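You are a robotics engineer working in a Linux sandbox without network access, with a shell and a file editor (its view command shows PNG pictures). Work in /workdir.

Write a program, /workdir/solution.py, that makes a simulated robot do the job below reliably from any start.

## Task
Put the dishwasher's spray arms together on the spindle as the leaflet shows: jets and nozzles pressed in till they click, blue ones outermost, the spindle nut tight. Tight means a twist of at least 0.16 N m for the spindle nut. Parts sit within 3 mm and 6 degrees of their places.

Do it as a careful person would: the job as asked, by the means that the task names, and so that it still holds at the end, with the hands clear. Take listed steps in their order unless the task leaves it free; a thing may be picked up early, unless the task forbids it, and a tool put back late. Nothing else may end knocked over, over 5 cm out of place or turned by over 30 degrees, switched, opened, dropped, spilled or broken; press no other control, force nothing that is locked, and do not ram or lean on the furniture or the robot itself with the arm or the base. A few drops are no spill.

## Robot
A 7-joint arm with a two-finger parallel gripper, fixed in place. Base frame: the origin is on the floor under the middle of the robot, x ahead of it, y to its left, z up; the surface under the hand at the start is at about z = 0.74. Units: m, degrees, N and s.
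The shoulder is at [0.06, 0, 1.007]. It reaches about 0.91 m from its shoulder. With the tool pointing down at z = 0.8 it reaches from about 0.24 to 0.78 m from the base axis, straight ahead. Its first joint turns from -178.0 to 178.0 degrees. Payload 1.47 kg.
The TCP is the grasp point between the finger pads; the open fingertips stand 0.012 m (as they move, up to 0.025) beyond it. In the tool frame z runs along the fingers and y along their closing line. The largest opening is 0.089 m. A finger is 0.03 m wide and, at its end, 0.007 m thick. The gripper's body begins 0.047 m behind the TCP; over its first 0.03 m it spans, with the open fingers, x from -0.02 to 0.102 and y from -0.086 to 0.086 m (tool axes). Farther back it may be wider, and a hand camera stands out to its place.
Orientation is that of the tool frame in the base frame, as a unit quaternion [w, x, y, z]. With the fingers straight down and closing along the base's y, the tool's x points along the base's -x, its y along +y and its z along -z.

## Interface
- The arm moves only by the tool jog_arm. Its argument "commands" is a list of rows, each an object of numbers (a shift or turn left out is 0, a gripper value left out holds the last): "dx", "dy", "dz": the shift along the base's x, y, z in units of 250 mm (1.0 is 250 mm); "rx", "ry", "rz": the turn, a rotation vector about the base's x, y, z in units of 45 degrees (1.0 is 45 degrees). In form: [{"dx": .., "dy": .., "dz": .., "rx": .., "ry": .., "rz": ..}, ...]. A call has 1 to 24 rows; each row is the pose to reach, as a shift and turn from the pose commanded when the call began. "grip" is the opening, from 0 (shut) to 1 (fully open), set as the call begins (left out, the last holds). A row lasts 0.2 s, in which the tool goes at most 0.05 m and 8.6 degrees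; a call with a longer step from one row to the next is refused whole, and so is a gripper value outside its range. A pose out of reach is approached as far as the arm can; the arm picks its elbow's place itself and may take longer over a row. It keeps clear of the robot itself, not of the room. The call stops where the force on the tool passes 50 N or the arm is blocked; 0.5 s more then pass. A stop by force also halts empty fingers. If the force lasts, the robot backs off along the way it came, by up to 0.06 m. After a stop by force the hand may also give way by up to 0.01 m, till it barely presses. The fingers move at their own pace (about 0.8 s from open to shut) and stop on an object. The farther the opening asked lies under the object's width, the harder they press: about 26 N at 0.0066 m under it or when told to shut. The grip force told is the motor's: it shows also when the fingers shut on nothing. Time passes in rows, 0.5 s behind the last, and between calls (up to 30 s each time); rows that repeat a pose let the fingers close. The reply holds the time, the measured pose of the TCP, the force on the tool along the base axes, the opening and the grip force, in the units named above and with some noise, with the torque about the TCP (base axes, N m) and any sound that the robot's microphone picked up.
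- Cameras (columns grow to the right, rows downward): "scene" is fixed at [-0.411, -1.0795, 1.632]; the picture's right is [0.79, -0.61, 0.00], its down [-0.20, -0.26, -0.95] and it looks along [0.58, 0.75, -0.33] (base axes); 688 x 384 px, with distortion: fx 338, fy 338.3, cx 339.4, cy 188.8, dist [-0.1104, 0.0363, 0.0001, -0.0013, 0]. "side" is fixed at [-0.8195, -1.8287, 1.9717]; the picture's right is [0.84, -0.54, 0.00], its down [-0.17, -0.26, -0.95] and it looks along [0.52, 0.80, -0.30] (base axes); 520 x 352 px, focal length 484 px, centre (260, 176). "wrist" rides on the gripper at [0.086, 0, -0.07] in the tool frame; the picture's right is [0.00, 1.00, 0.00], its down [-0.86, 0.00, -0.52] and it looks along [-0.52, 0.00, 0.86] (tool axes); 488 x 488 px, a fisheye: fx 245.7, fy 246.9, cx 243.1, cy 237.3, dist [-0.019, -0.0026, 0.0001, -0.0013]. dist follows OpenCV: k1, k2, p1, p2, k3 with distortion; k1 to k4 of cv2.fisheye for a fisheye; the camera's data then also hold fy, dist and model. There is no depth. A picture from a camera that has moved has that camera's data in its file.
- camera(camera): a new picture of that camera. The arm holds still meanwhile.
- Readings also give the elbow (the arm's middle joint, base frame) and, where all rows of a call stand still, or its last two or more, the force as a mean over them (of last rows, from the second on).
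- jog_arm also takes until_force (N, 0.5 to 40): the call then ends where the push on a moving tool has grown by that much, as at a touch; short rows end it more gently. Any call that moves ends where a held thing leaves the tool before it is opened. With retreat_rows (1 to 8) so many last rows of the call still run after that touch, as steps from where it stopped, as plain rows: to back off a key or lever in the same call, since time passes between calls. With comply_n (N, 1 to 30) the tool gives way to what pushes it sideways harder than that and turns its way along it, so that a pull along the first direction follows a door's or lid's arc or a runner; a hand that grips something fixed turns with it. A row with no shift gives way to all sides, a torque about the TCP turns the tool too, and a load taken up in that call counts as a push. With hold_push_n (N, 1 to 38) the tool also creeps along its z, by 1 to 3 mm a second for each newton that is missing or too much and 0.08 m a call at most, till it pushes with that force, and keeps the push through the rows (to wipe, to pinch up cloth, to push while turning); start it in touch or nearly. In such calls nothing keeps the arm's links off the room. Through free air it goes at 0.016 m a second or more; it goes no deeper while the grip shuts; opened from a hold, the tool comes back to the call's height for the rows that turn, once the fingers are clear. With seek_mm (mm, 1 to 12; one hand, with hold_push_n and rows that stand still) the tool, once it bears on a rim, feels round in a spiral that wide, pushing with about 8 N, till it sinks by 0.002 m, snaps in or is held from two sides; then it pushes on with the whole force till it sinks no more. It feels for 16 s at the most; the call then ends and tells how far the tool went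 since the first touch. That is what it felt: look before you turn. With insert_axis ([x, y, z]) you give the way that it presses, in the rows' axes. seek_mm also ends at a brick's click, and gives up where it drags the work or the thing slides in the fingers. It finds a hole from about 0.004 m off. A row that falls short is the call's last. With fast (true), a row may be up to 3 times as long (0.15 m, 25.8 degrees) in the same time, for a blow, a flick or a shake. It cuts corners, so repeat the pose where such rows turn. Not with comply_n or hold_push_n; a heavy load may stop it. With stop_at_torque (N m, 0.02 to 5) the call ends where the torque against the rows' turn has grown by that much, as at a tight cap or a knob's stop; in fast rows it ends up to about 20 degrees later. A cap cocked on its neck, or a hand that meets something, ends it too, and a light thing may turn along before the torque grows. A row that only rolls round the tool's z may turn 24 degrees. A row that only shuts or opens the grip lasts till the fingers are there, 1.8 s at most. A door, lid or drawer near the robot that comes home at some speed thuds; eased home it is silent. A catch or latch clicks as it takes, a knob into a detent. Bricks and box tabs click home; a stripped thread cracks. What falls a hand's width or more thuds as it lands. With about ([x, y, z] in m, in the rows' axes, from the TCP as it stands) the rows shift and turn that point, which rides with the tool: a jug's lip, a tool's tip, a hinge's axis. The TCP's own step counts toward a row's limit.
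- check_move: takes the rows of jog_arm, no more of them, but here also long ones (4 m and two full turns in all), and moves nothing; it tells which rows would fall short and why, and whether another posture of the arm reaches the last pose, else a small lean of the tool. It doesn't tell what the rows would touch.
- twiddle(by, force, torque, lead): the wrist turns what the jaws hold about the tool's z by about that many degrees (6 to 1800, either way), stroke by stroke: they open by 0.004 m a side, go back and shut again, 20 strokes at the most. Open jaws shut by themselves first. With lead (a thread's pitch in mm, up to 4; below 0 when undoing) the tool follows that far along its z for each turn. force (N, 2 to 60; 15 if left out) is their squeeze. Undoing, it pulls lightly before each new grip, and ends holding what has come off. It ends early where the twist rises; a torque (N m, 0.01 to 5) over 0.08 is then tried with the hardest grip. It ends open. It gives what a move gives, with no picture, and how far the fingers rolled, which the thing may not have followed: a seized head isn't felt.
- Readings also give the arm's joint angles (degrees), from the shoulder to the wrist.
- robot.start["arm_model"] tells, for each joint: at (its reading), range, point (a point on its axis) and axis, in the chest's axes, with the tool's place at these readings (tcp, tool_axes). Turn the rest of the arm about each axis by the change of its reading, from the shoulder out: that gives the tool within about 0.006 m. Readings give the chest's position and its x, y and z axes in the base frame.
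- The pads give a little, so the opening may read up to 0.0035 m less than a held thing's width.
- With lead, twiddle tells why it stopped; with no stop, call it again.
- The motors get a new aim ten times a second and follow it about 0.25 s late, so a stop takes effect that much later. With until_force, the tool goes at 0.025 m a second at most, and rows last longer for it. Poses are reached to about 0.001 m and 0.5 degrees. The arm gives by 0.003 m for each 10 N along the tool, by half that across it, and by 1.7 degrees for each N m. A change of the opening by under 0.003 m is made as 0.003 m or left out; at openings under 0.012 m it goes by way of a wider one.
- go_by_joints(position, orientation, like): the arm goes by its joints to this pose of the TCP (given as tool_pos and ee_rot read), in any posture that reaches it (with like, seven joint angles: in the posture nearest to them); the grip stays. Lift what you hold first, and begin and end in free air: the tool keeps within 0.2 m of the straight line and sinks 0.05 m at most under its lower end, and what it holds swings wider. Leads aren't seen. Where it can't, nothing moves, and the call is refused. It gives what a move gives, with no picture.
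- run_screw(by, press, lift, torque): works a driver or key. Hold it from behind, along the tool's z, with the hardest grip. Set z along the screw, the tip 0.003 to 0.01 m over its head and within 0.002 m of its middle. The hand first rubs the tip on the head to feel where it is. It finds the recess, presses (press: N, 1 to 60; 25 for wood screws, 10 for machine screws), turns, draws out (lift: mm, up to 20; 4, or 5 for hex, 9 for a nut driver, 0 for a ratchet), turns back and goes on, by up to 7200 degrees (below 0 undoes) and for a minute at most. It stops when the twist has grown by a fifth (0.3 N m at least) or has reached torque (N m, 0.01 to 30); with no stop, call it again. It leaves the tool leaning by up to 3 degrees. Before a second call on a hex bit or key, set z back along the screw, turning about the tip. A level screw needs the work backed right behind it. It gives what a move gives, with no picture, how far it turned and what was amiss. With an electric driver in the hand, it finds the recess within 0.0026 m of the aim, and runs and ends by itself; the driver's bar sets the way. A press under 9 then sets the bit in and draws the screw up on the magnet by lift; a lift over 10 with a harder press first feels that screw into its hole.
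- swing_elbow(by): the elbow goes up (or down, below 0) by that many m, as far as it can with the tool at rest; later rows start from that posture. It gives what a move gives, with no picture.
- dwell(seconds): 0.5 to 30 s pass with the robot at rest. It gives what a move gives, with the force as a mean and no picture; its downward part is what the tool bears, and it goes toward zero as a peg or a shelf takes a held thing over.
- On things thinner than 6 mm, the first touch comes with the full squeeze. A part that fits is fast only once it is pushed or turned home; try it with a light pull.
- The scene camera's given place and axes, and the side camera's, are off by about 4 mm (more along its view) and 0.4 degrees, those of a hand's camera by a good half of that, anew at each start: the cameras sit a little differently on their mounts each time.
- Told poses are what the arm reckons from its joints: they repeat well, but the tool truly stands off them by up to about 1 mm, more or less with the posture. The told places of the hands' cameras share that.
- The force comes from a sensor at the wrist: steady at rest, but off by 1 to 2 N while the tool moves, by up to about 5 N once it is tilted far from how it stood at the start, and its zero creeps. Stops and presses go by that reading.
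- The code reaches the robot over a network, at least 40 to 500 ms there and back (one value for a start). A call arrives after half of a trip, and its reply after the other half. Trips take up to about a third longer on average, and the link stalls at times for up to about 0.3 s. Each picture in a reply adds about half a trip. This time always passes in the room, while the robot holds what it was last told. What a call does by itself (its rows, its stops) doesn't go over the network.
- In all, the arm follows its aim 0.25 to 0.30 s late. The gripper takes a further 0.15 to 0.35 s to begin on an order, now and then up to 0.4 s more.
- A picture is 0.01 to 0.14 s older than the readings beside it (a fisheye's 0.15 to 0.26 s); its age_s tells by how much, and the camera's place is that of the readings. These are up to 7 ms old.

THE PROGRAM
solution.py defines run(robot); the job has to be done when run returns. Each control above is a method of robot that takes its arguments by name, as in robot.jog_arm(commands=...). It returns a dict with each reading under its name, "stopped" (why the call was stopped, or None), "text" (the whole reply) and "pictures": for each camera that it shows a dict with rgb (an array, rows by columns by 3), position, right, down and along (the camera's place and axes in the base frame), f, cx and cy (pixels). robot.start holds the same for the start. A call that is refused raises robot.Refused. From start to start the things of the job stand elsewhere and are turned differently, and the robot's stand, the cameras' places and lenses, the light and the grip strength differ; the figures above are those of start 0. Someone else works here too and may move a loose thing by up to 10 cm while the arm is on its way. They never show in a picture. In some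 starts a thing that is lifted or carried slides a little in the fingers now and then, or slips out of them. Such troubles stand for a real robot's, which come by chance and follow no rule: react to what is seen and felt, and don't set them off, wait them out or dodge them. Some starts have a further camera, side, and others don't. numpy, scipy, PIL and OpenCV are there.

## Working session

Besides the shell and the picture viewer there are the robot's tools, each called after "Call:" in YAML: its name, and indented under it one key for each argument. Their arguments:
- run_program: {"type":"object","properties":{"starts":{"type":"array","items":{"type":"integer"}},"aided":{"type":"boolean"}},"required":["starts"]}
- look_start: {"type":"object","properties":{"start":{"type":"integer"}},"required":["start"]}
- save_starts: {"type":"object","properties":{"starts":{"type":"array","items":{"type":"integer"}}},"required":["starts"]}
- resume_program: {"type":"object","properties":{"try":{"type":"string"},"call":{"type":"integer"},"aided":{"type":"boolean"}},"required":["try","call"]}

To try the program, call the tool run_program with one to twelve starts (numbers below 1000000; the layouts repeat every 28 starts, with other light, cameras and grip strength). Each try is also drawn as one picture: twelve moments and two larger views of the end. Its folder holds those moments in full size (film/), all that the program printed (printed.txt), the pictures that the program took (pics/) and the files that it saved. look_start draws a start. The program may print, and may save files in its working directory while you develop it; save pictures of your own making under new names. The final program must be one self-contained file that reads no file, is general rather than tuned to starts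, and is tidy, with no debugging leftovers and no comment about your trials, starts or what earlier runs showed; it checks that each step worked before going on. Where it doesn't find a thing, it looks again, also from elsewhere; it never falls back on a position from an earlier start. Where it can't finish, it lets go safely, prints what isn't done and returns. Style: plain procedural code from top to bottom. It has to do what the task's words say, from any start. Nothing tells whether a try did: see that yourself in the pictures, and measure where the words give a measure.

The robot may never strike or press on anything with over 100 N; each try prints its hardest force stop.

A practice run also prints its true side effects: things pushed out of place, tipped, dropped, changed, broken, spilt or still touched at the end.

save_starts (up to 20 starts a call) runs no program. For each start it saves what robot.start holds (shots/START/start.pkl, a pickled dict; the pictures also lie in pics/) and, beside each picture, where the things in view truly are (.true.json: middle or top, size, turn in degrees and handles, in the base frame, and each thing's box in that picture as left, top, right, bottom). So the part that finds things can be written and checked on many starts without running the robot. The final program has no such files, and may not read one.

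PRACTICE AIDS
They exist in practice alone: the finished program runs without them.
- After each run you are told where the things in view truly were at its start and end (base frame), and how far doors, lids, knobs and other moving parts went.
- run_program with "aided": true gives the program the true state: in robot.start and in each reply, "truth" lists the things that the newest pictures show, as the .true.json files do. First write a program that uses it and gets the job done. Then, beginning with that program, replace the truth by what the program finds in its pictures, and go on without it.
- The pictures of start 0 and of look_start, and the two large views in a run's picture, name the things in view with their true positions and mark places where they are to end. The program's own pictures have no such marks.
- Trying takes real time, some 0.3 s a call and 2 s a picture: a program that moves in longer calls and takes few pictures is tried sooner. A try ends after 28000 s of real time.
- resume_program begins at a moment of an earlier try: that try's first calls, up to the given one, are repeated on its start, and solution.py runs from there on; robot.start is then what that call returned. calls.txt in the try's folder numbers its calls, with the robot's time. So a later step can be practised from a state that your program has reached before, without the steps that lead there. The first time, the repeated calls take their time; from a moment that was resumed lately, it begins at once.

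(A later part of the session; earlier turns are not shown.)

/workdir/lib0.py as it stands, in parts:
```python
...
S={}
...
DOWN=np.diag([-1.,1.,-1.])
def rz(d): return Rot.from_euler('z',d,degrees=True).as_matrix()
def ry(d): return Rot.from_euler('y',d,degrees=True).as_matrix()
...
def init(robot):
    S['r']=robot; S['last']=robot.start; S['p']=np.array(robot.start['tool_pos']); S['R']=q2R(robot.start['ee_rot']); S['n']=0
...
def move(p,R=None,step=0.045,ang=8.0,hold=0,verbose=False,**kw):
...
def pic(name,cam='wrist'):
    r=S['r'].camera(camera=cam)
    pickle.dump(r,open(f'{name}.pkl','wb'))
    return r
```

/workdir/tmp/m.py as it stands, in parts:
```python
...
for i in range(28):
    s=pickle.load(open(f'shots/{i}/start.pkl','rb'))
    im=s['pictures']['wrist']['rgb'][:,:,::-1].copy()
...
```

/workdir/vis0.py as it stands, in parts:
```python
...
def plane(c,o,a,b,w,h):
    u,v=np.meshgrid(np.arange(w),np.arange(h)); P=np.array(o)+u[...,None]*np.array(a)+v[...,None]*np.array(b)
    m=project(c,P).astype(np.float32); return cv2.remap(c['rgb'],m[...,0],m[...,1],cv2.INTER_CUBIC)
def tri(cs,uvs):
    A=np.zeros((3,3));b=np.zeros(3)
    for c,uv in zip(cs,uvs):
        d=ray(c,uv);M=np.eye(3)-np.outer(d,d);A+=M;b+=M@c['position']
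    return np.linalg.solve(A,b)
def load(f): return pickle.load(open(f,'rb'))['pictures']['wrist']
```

View /workdir/tmp/a.png

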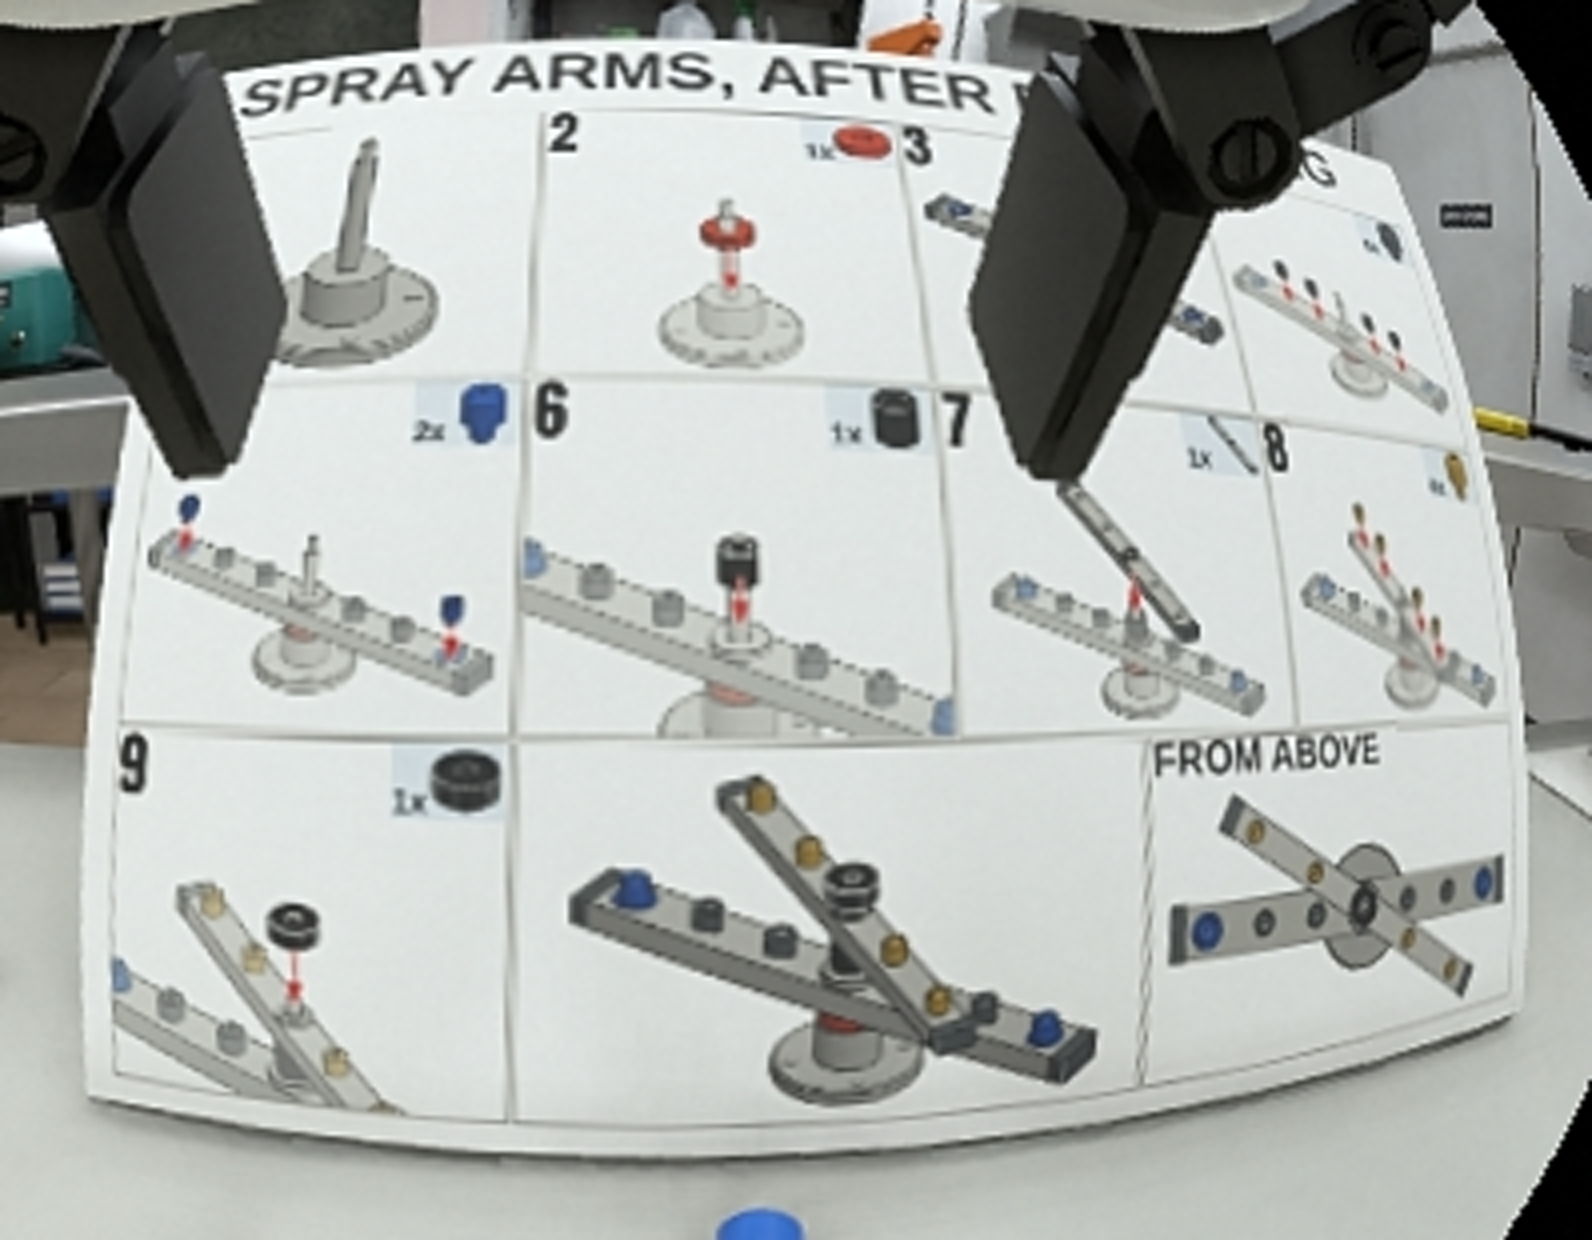

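View /workdir/tmp/b.png

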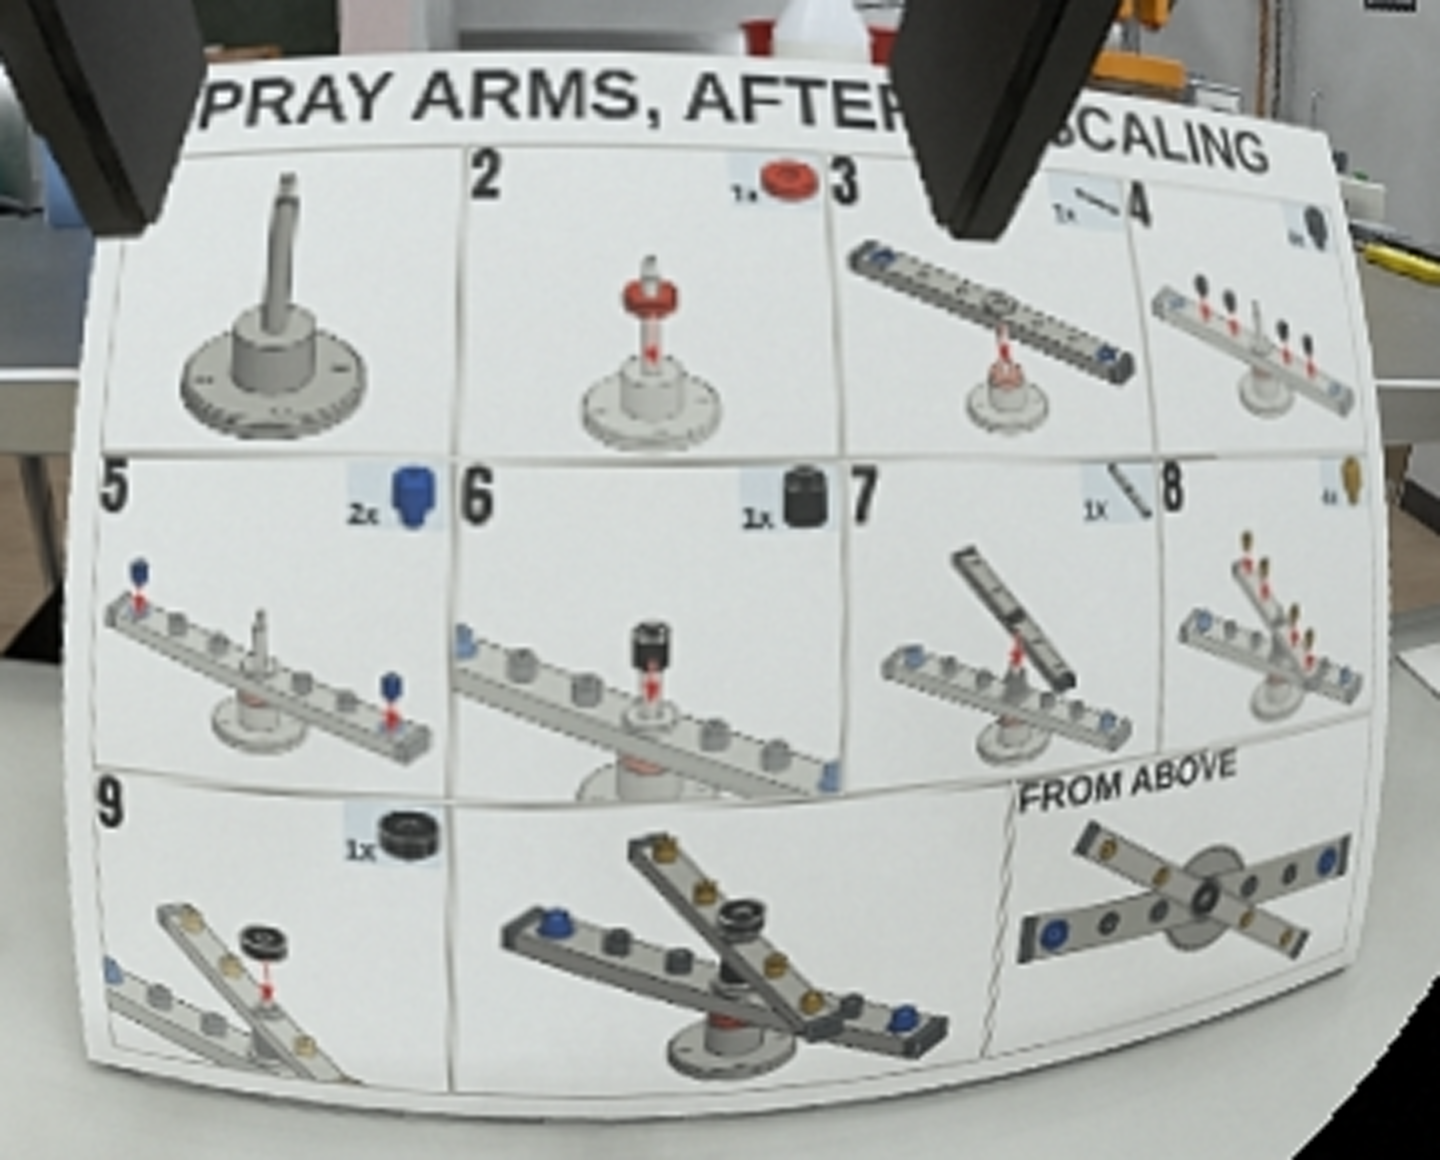

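```bash
cd /workdir; python3 - <<'E'
from vis0 import *
ims=[]
for i in range(28):
    c=pickle.load(open(f'shots/{i}/start.pkl','rb'))['pictures']['wrist']
    im=plane(c,[1.0,0.7,0.745],[0,-0.003,0],[-0.003,0,0],460,270)[:,:,::-1].copy()
    for y in np.arange(-0.6,0.7,0.2): cv2.line(im,(int((0.7-y)/.003),0),(int((0.7-y)/.003),8),(0,0,255))
    for x in np.arange(0.2,1,0.2): cv2.line(im,(0,int((1-x)/.003)),(8,int((1-x)/.003)),(0,0,255))
    cv2.putText(im,str(i),(15,25),0,0.9,(0,255,255),2)
    ims.append(im)
cv2.imwrite('tmp/a.png',np.vstack([np.hstack(ims[r*4:r*4+4]) for r in range(7)]))
E
```

```text
(no output)
```

View /workdir/tmp/a.png

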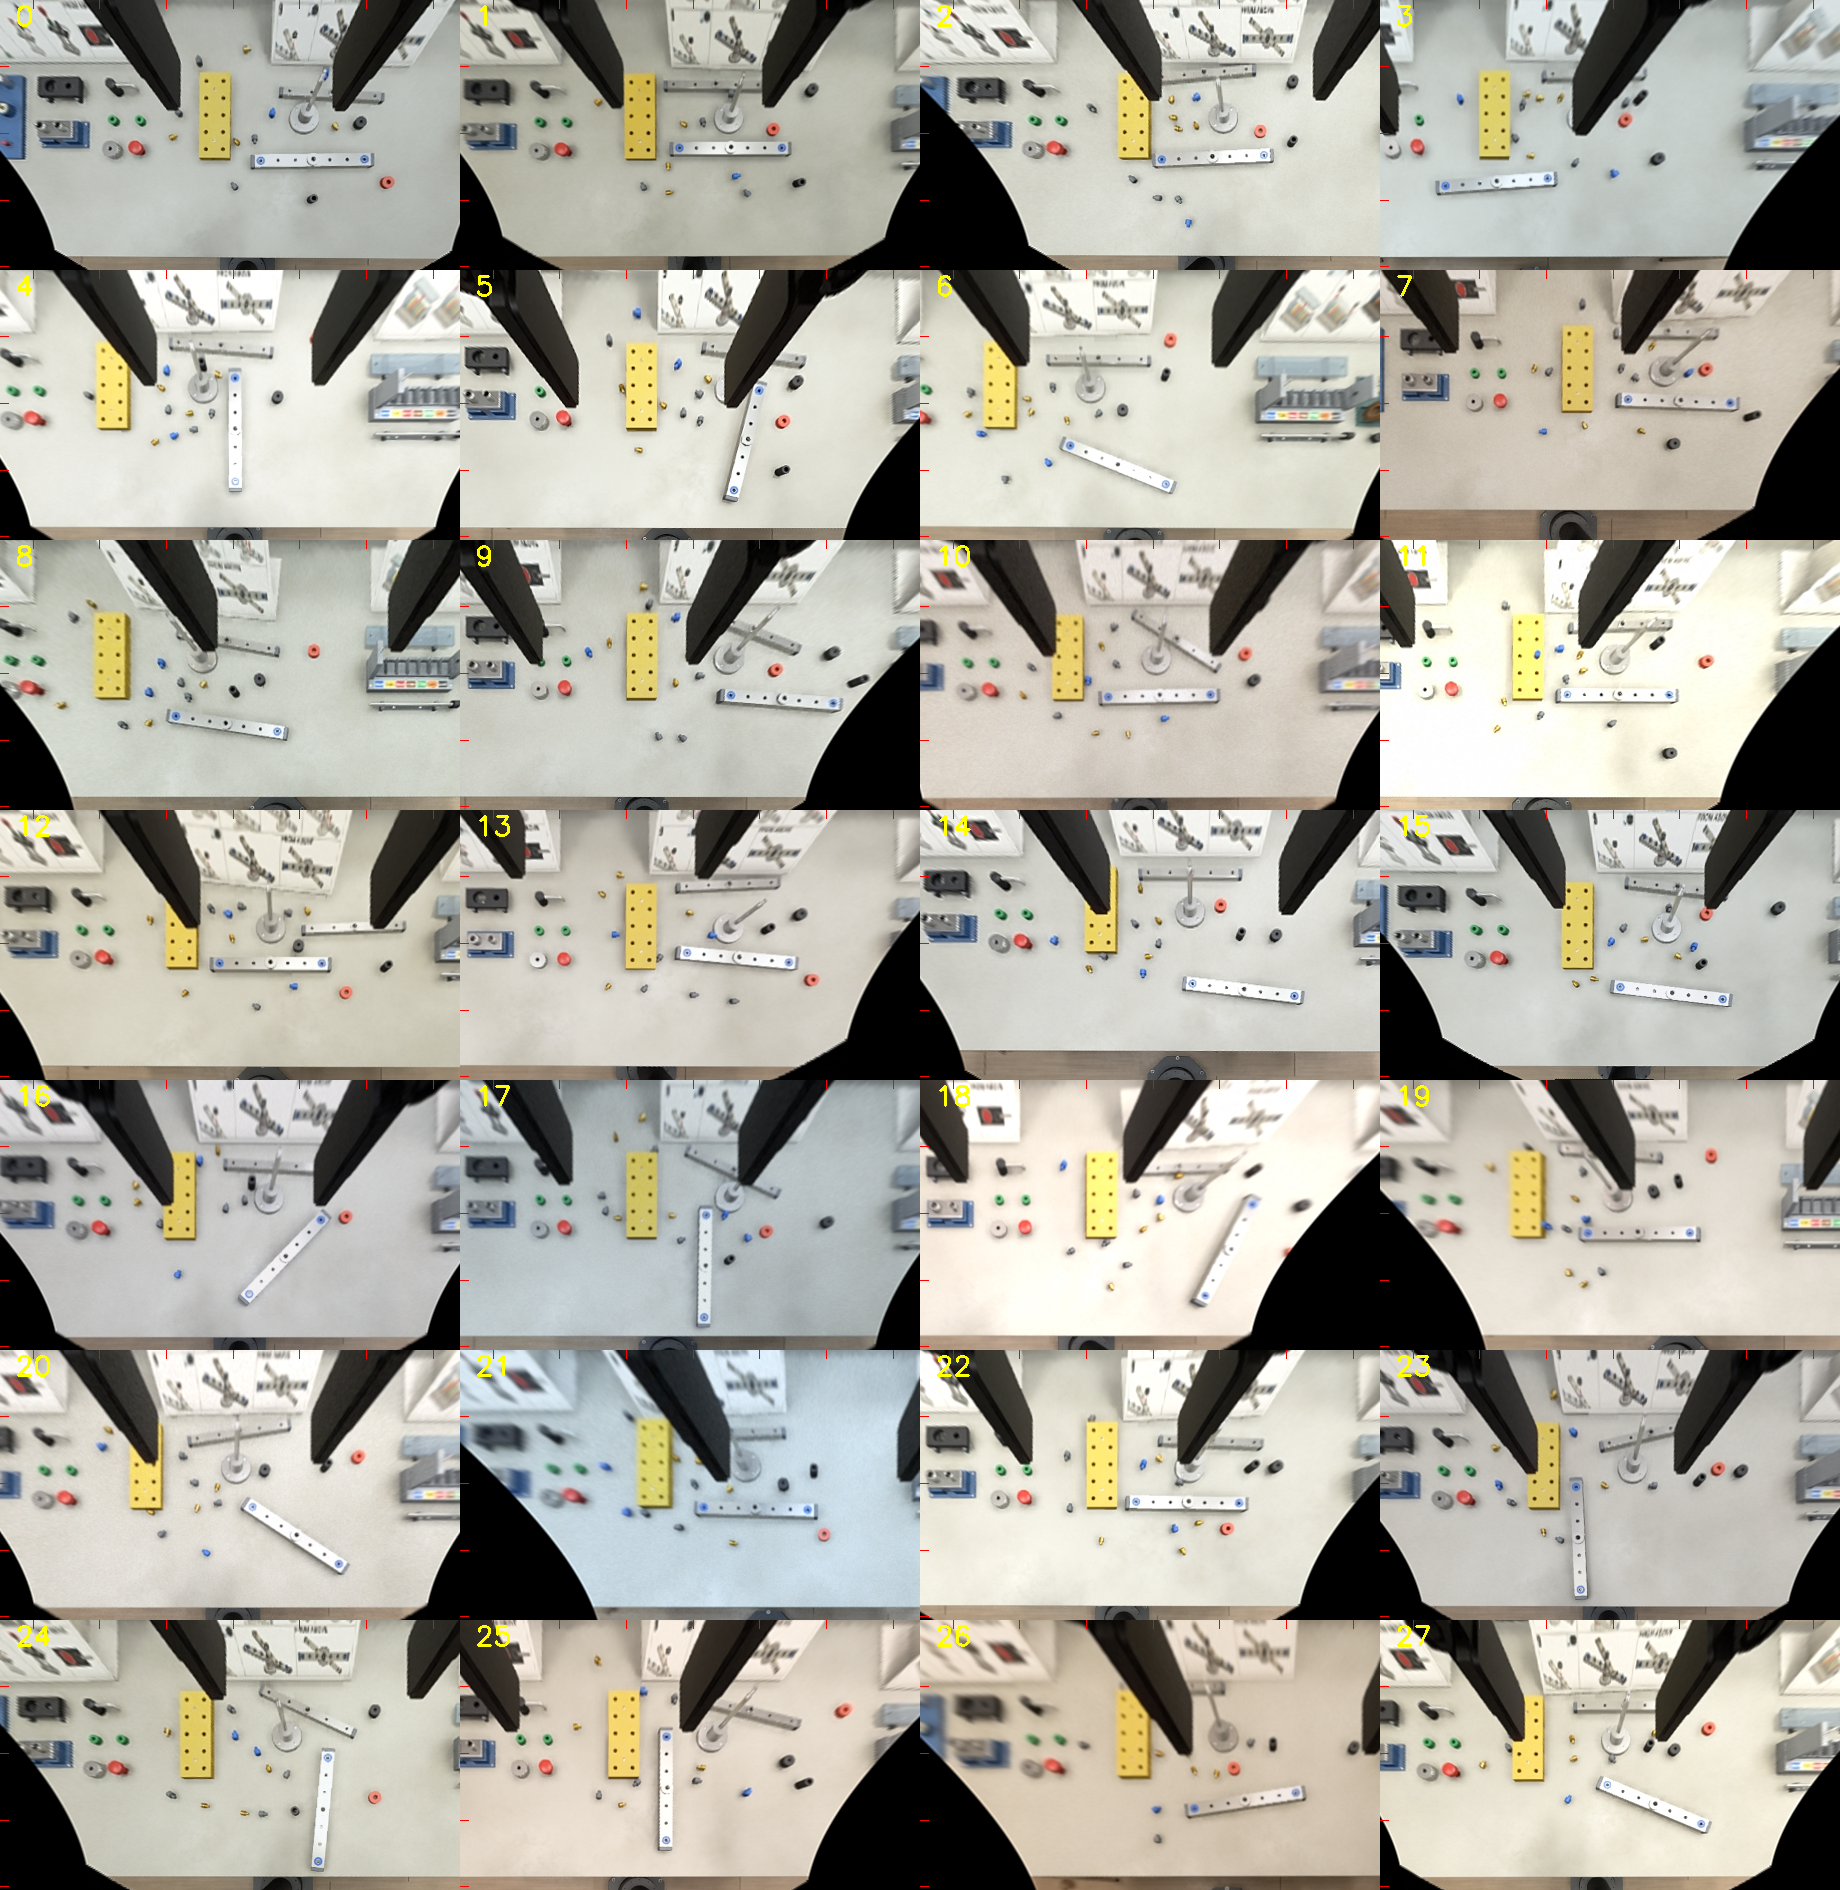

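```bash
cd /workdir; cat > p.py <<'E'
CAM=np.array([0.086,0,-0.07])
def run(robot):
    init(robot)
    t0=time.time()
    move([0.5,-0.21,1.0],DOWN)
    k=0
    def shot(p,R,up=None):
        nonlocal k
        if up: 
            move([S['p'][0],S['p'][1],up]); move([p[0],p[1],up],R)
        move(p,R,hold=1); r=pic(f'g{k}'); print(k,r['tool_pos'],r['joint angles']); k+=1
    shot([0.70,-0.21,0.93],DOWN)
    shot([0.66,-0.21,0.90],DOWN)
    shot([0.60,-0.21,0.90],ry(-30)@DOWN)
    shot([0.59,-0.21,0.82],ry(-45)@DOWN)
    shot([0.58,-0.14,0.82],rz(-45)@ry(-45)@DOWN,up=0.92)
    shot([0.66,-0.13,0.82],rz(-90)@ry(-40)@DOWN,up=0.92)
    # wide arm
    shot([0.56,-0.226,0.80],DOWN,up=0.92)
    shot([0.56,-0.12,0.80],DOWN)
    shot([0.49,-0.226,0.785],ry(-35)@DOWN,up=0.86)
    # ring, spacer, nut
    shot([0.49,-0.454,0.785],DOWN,up=0.88)
    shot([0.445,-0.454,0.775],ry(-30)@DOWN)
    shot([0.44,-0.228,0.79],DOWN,up=0.88)
    shot([0.385,-0.228,0.78],ry(-30)@DOWN)
    shot([0.66,-0.366,0.785],DOWN,up=0.92)
    shot([0.61,-0.366,0.785],ry(-30)@DOWN)
    shot([0.745,-0.284,0.80],DOWN,up=0.92)
    shot([0.70,-0.33,0.79],ry(-30)@DOWN,up=0.92)
    # jets
    shot([0.48,0.002,0.765],DOWN,up=0.92)
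    shot([0.445,0.002,0.765],rz(-53)@ry(-20)@DOWN,up=0.8)
    shot([0.445,0.002,0.765],rz(-143)@ry(-20)@DOWN,up=0.8)
    shot([0.625,0.185,0.77],DOWN,up=0.85)
    shot([0.70,-0.11,0.77],DOWN,up=0.85)
    move([0.70,-0.11,0.92]); move([0.45,-0.1,0.85])
    for g in (0.3,0.2,0.0):
        r=move(S['p'],grip=g,hold=6); print(r['width']); pic(f'g{k}');k+=1
    print(time.time()-t0)
E
cat lib0.py p.py > solution.py
```

```text
(no output)
```

Call:
run_program:
  starts: [0]
  aided: true

```text
start 0: the program crashed; ended at 4 s after 3 calls; force stops 0; side effects: none; picture: runs/005_start0/film.png
truly, at the start (base frame, m): bearing ring middle [0.459, -0.454, 0.745], turned 16.0 degrees; wide wash arm middle [0.519, -0.226, 0.752], turned -89.0 degrees; spacer sleeve middle [0.407, -0.228, 0.752], turned 156.0 degrees; narrow rinse arm middle [0.717, -0.284, 0.749], turned -93.0 degrees; blue drive jet middle [0.664, -0.11, 0.749], turned -27.0 degrees; grey wash jet middle [0.583, -0.058, 0.749], turned -177.0 degrees; grey wash jet middle [0.664, 0.171, 0.749], turned 47.0 degrees; grey wash jet middle [0.445, 0.002, 0.749], turned 37.0 degrees; grey wash jet middle [0.819, 0.11, 0.749], turned 9.0 degrees; brass rinse nozzle middle [0.623, -0.298, 0.747], turned -172.0 degrees; brass rinse nozzle middle [0.591, 0.185, 0.747], turned -63.0 degrees; brass rinse nozzle middle [0.578, -0.003, 0.747], turned 42.0 degrees; spindle nut middle [0.631, -0.366, 0.749], turned 73.0 degrees
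truly, at the end (base frame, m): bearing ring middle [0.459, -0.454, 0.745], turned 16.0 degrees; wide wash arm middle [0.519, -0.226, 0.752], turned -89.0 degrees; spacer sleeve middle [0.407, -0.228, 0.752], turned 156.0 degrees; narrow rinse arm middle [0.717, -0.284, 0.749], turned -93.0 degrees; blue drive jet middle [0.664, -0.11, 0.749], turned -27.0 degrees; grey wash jet middle [0.583, -0.058, 0.749], turned -177.0 degrees; grey wash jet middle [0.664, 0.171, 0.749], turned 47.0 degrees; grey wash jet middle [0.445, 0.002, 0.749], turned 37.0 degrees; grey wash jet middle [0.819, 0.11, 0.749], turned 9.0 degrees; blue drive jet middle [0.775, -0.266, 0.749], turned -157.0 degrees; brass rinse nozzle middle [0.623, -0.298, 0.747], turned -172.0 degrees; brass rinse nozzle middle [0.853, -0.033, 0.747], turned -65.0 degrees; brass rinse nozzle middle [0.591, 0.185, 0.747], turned -63.0 degrees; brass rinse nozzle middle [0.578, -0.003, 0.747], turned 42.0 degrees; spindle nut middle [0.631, -0.366, 0.749], turned 73.0 degrees; spray arm leaflet middle [0.907, -0.316, 0.873], turned -91.0 degrees
Traceback (most recent call last):
  File "solution.py", line 48, in run
    shot([0.70,-0.21,0.93],DOWN)
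    ~~~~^^^^^^^^^^^^^^^^^^^^^^^^
  File "solution.py", line 47, in shot
    move(p,R,hold=1); r=pic(f'g{k}'); print(k,r['tool_pos'],r['joint angles']); k+=1
                                              ~^^^^^^^^^^^^
KeyError: 'tool_pos'
```

```bash
cd /workdir; python3 - <<'E'
import pickle
r=pickle.load(open('runs/005_start0/g0.pkl','rb')); print({k:v for k,v in r.items() if k not in('pictures','truth')}); print([t for t in r['truth'] if 'leaf' in t['name']] if isinstance(r['truth'],list) else r['truth'])
s=open('lib0.py').read().replace("    pickle.dump(r,","    r['pose']=S['last']\n    pickle.dump(r,")
open('lib0.py','w').write(s)
s=open('p.py').read().replace("print(k,r['tool_pos'],r['joint angles'])","print(k,r['pose']['tool_pos'],r['pose']['joint angles'])")
open('p.py','w').write(s)
E
cat lib0.py p.py > solution.py
```

```text
{'stopped': None, 'text': 'taken', 'taken': ''}
[{'name': 'spray arm leaflet', 'centre': [0.907, -0.316, 0.873], 'size': [0.42, 0.193, 0.265], 'yaw': -91.0, 'tilt': 0, 'foot_top_z': [0.74, 1.005]}]
```

Call:
run_program:
  starts: [0]
  aided: true

```text
start 0: the program ran to its end; ended at 108 s after 81 calls; force stops 0; side effects: none; picture: runs/006_start0/film.png
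truly, at the start (base frame, m): bearing ring middle [0.459, -0.454, 0.745], turned 16.0 degrees; wide wash arm middle [0.519, -0.226, 0.752], turned -89.0 degrees; spacer sleeve middle [0.407, -0.228, 0.752], turned 156.0 degrees; narrow rinse arm middle [0.717, -0.284, 0.749], turned -93.0 degrees; blue drive jet middle [0.664, -0.11, 0.749], turned -27.0 degrees; grey wash jet middle [0.583, -0.058, 0.749], turned -177.0 degrees; grey wash jet middle [0.664, 0.171, 0.749], turned 47.0 degrees; grey wash jet middle [0.445, 0.002, 0.749], turned 37.0 degrees; grey wash jet middle [0.819, 0.11, 0.749], turned 9.0 degrees; brass rinse nozzle middle [0.623, -0.298, 0.747], turned -172.0 degrees; brass rinse nozzle middle [0.591, 0.185, 0.747], turned -63.0 degrees; brass rinse nozzle middle [0.578, -0.003, 0.747], turned 42.0 degrees; spindle nut middle [0.631, -0.366, 0.749], turned 73.0 degrees
truly, at the end (base frame, m): bearing ring middle [0.459, -0.454, 0.745], turned 16.0 degrees; wide wash arm middle [0.519, -0.226, 0.752], turned -89.0 degrees; spacer sleeve middle [0.407, -0.228, 0.752], turned 156.0 degrees; narrow rinse arm middle [0.717, -0.284, 0.749], turned -93.0 degrees; grey wash jet middle [0.583, -0.058, 0.749], turned -177.0 degrees; grey wash jet middle [0.664, 0.171, 0.749], turned 47.0 degrees; grey wash jet middle [0.445, 0.002, 0.749], turned 37.0 degrees; grey wash jet middle [0.819, 0.11, 0.749], turned 9.0 degrees; brass rinse nozzle middle [0.623, -0.298, 0.747], turned -172.0 degrees; brass rinse nozzle middle [0.591, 0.185, 0.747], turned -63.0 degrees; spindle nut middle [0.631, -0.366, 0.749], turned 73.0 degrees; red knob middle [0.55, 0.285, 0.754], turned -90.0 degrees; lock collar middle [0.55, 0.365, 0.749], turned -90.0 degrees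; portion ring middle [0.64, 0.285, 0.746], turned -90.0 degrees
0 [0.6999, -0.2099, 0.9298] [-170.1, -62.2, 111.8, 53.2, 55.1, 91.0, 141.9]
1 [0.6597, -0.2097, 0.9005] [-158.7, -59.0, 108.2, 74.3, 55.1, 83.1, 134.2]
2 [0.5996, -0.2101, 0.9008] [-134.4, -39.8, 101.5, 119.3, 80.0, 48.3, 103.4]
3 [0.5895, -0.2091, 0.8199] [-142.6, -41.4, 114.7, 127.5, 118.3, 45.5, 69.1]
4 [0.5797, -0.1397, 0.8194] [-118.0, -54.2, 118.5, 126.7, 104.4, 4.7, 144.6]
5 [0.5887, -0.1389, 0.8201] [-106.1, -87.5, 100.8, 127.8, 99.4, 35.7, 173.3]
6 [0.4885, -0.2349, 0.7998] [-166.2, -56.3, 111.8, 100.2, 62.7, 92.9, 76.5]
7 [0.4886, -0.1282, 0.8002] [-146.1, -50.8, 107.4, 115.0, 65.3, 87.5, 81.6]
8 [0.4186, -0.2344, 0.7851] [-166.7, -40.6, 111.4, 131.8, 82.2, 80.8, 34.4]
9 [0.4207, -0.3346, 0.796] [-175.3, -84.3, 88.6, 105.4, 94.4, 119.1, 46.9]
10 [0.4146, -0.3334, 0.7946] [-175.4, -85.7, 88.1, 108.8, 98.2, 121.4, 42.5]
11 [0.4087, -0.1075, 0.8095] [-135.2, -89.7, 81.7, 124.9, 80.2, 124.6, 68.3]
12 [0.3537, -0.1071, 0.8003] [-127.8, -86.6, 82.3, 154.3, 95.7, 120.6, 44.8]
13 [0.6239, -0.2422, 0.8043] [-46.7, 63.7, 34.1, 53.7, -9.4, 87.8, 128.0]
14 [0.5741, -0.243, 0.8044] [-79.0, 45.7, 50.3, 106.2, 0.0, 42.7, 104.9]
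15 [0.6845, -0.1745, 0.8188] [-38.5, 63.6, 32.4, 51.3, -4.7, 82.6, 131.1]
16 [0.6399, -0.2206, 0.8089] [-67.9, 48.0, 45.5, 99.6, 7.3, 38.2, 101.4]
17 [0.4201, 0.112, 0.7848] [-103.5, -19.4, 109.5, 143.5, 63.5, 52.3, 105.6]
18 [0.3852, 0.1123, 0.8165] [-98.9, 7.7, 140.8, 170.4, 62.5, -23.9, 173.2]
19 [0.3844, 0.1115, 0.8164] [-114.4, -34.8, 148.0, 113.0, 167.8, -52.5, 152.2]
20 [0.4883, 0.2195, 0.821] [-143.6, -23.7, 172.6, 109.5, 176.4, -27.2, 59.9]
21 [0.5002, 0.1682, 0.8208] [-150.6, -21.6, 173.3, 112.7, 176.5, -25.5, 53.5]
0.0269
0.0177
0.0
163.11213612556458
```

```bash
cd /workdir; python3 - <<'E'
import pickle,cv2,numpy as np
R=[pickle.load(open(f'runs/006_start0/g{i}.pkl','rb')) for i in range(25)]
print(R[5]['pose']['text'])
ims=[R[i]['pictures']['wrist']['rgb'][:,:,::-1] for i in [0,1,2,3,4,5,6,7,15,22,23,24]]
cv2.imwrite('tmp/a.png',np.vstack([np.hstack(ims[r*4:r*4+4]) for r in range(3)]))
E
sed -n 14,24p runs/006_start0/calls.txt
```

```text
time_s: 19.0
tool_pos: [0.5887, -0.1389, 0.8201]
ee_rot: [0.342, 0.392, 0.839, -0.16]
wrist_force: [-0.8, -0.2, 0.2]
moment: [0.03, -0.07, 0.07]
width: 0.0888
grip_force: 0.0
joint angles: [-106.1, -87.5, 100.8, 127.8, 99.4, 35.7, 173.3]
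elbow: [0.1908, 0.2669, 1.01]
joints allow a turn about the tool's z of: [0.0, -350.0]
chest position: [-0.0002, -0.0, 1.007]
chest axes: [[1.0, 0.0, 0.0], [0.0, 1.0, 0.0], [0.0, 0.0, 1.0]]
14 16.4 s jog_arm
15 17.4 s jog_arm
16 19.0 s jog_arm
17 19.2 s camera
18 20.7 s jog_arm
19 24.1 s jog_arm
20 25.6 s jog_arm
21 25.9 s camera
22 27.6 s jog_arm
23 27.8 s camera
24 29.1 s jog_arm
```

View /workdir/tmp/a.png

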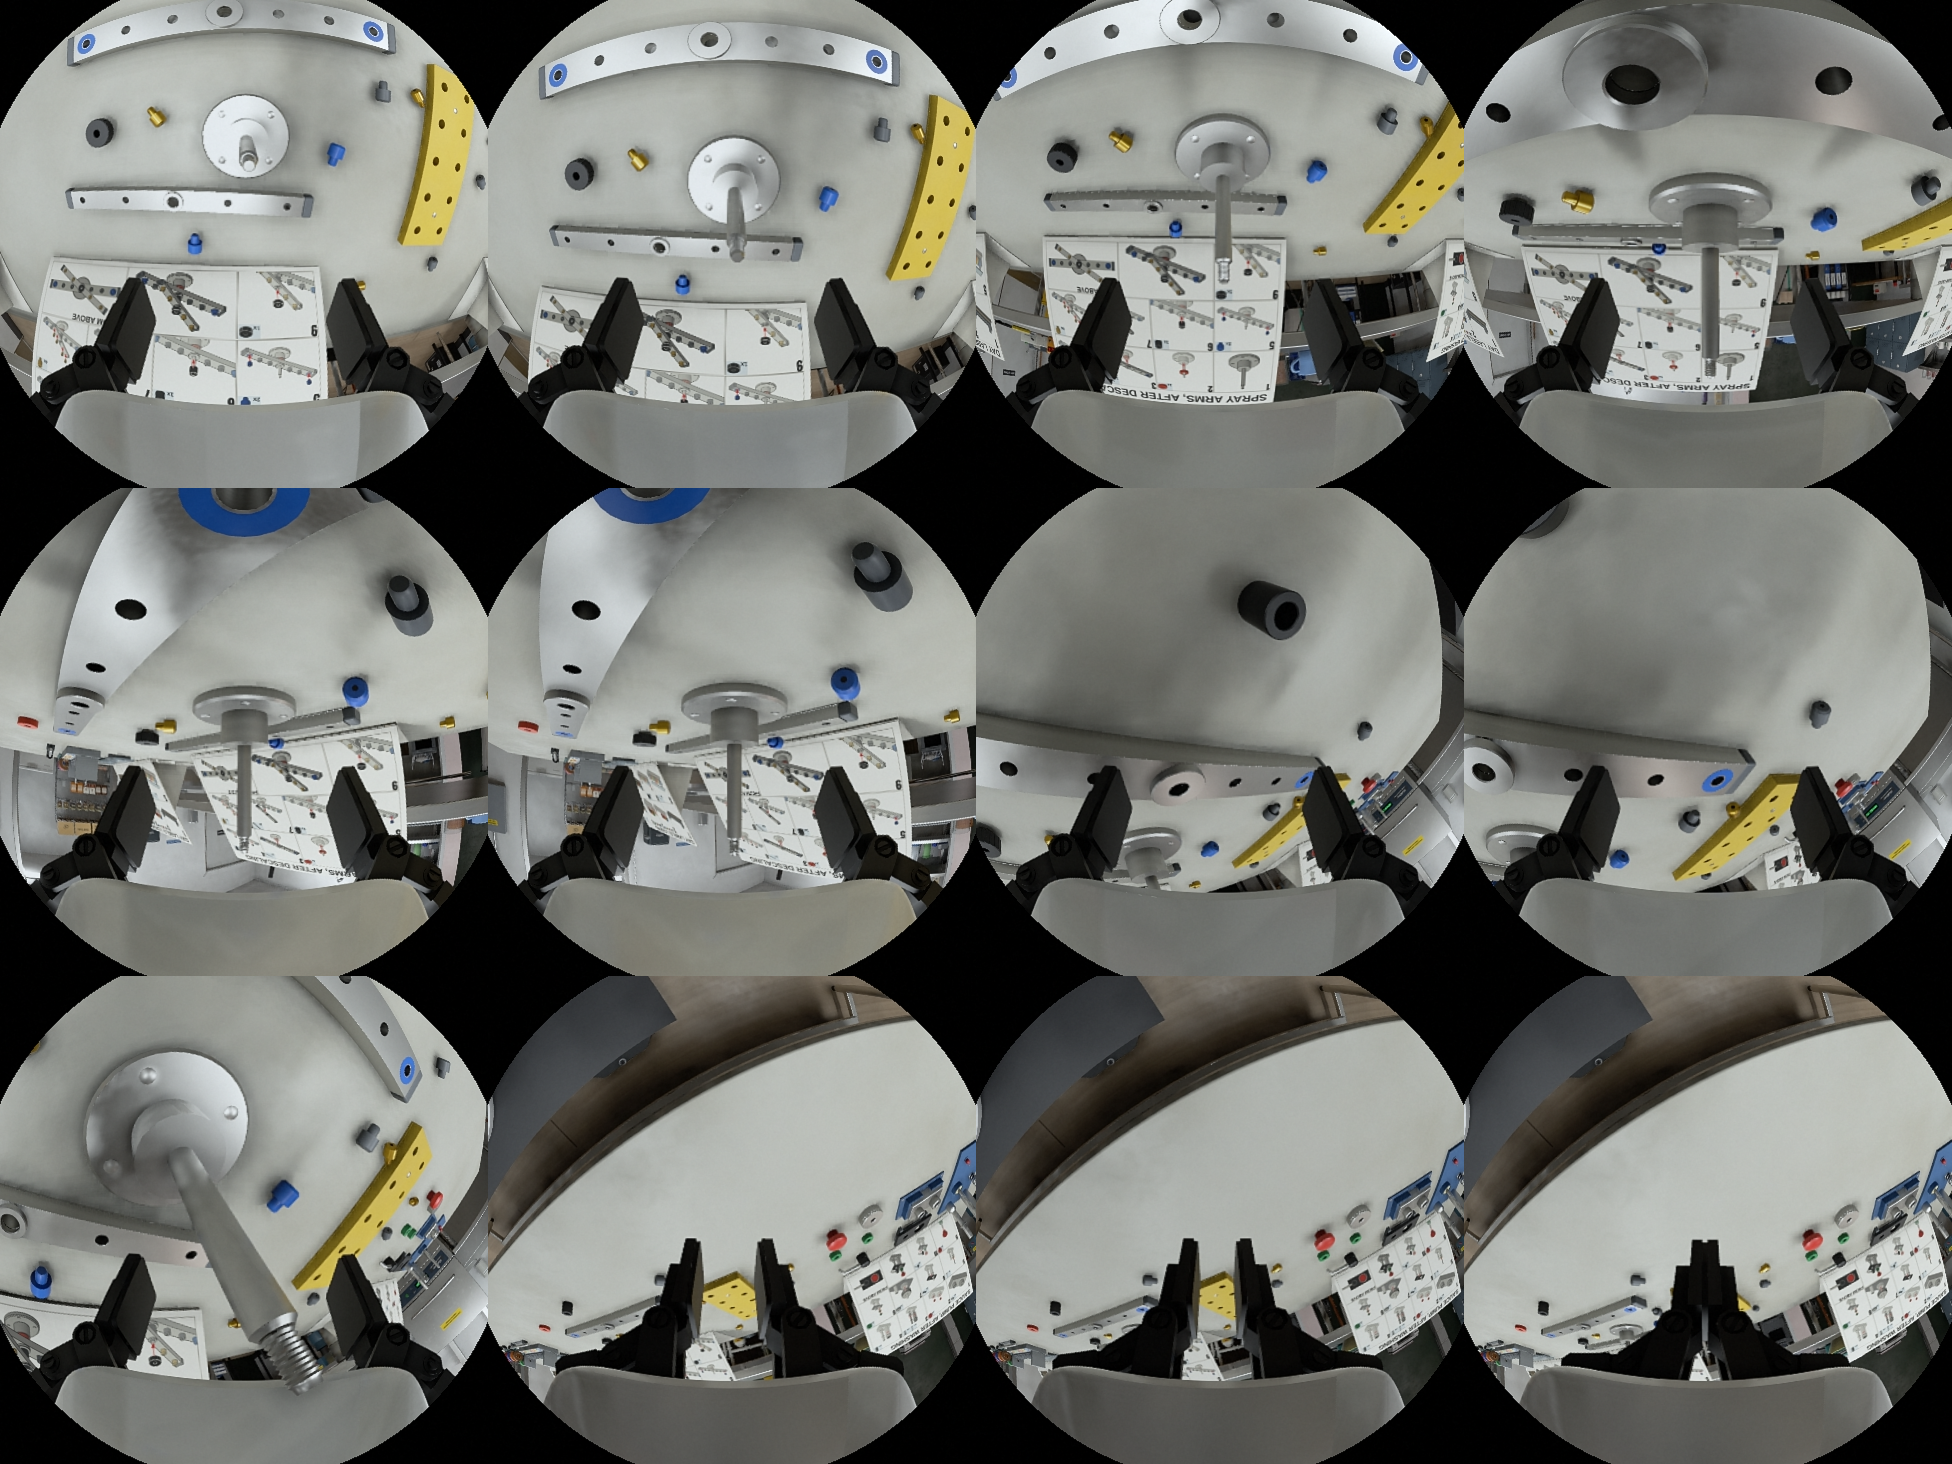

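```bash
cd /workdir; python3 - <<'E'
from vis0 import *
cs=[load(f'runs/006_start0/g{i}.pkl') for i in range(25)]
def U(x,y): return np.array([x%488,y%488])
print('tip',tri([cs[0],cs[1],cs[2],cs[3],cs[4],cs[15]],[U(249,162),U(738,255),U(1223,280),U(1710,376),U(244,852),U(308,1380)]))
sp=np.array([0.65,-0.215])
ims=[]
for i in [2,3,4,5,15]:
    c=cs[i]; d=sp-c['position'][:2]; d/=np.linalg.norm(d); a=np.array([d[1],-d[0],0])
    s=0.0002
    im=plane(c,np.r_[sp,0.90]-a*0.035,a*s,[0,0,-s],350,850)[:,:,::-1].copy()
    for z in range(740,900,10):
        y=int(round((0.9-z/1000)/s)); cv2.line(im,(0,y),(25,y),(0,0,255)); cv2.putText(im,str(z),(26,y+4),0,0.4,(0,0,255))
    cv2.line(im,(175,0),(175,20),(0,0,255))
    ims.append(im)
cv2.imwrite('tmp/a.png',np.hstack(ims))
E
```

```text
tip [ 0.64740666 -0.20751133  0.86462384]
```

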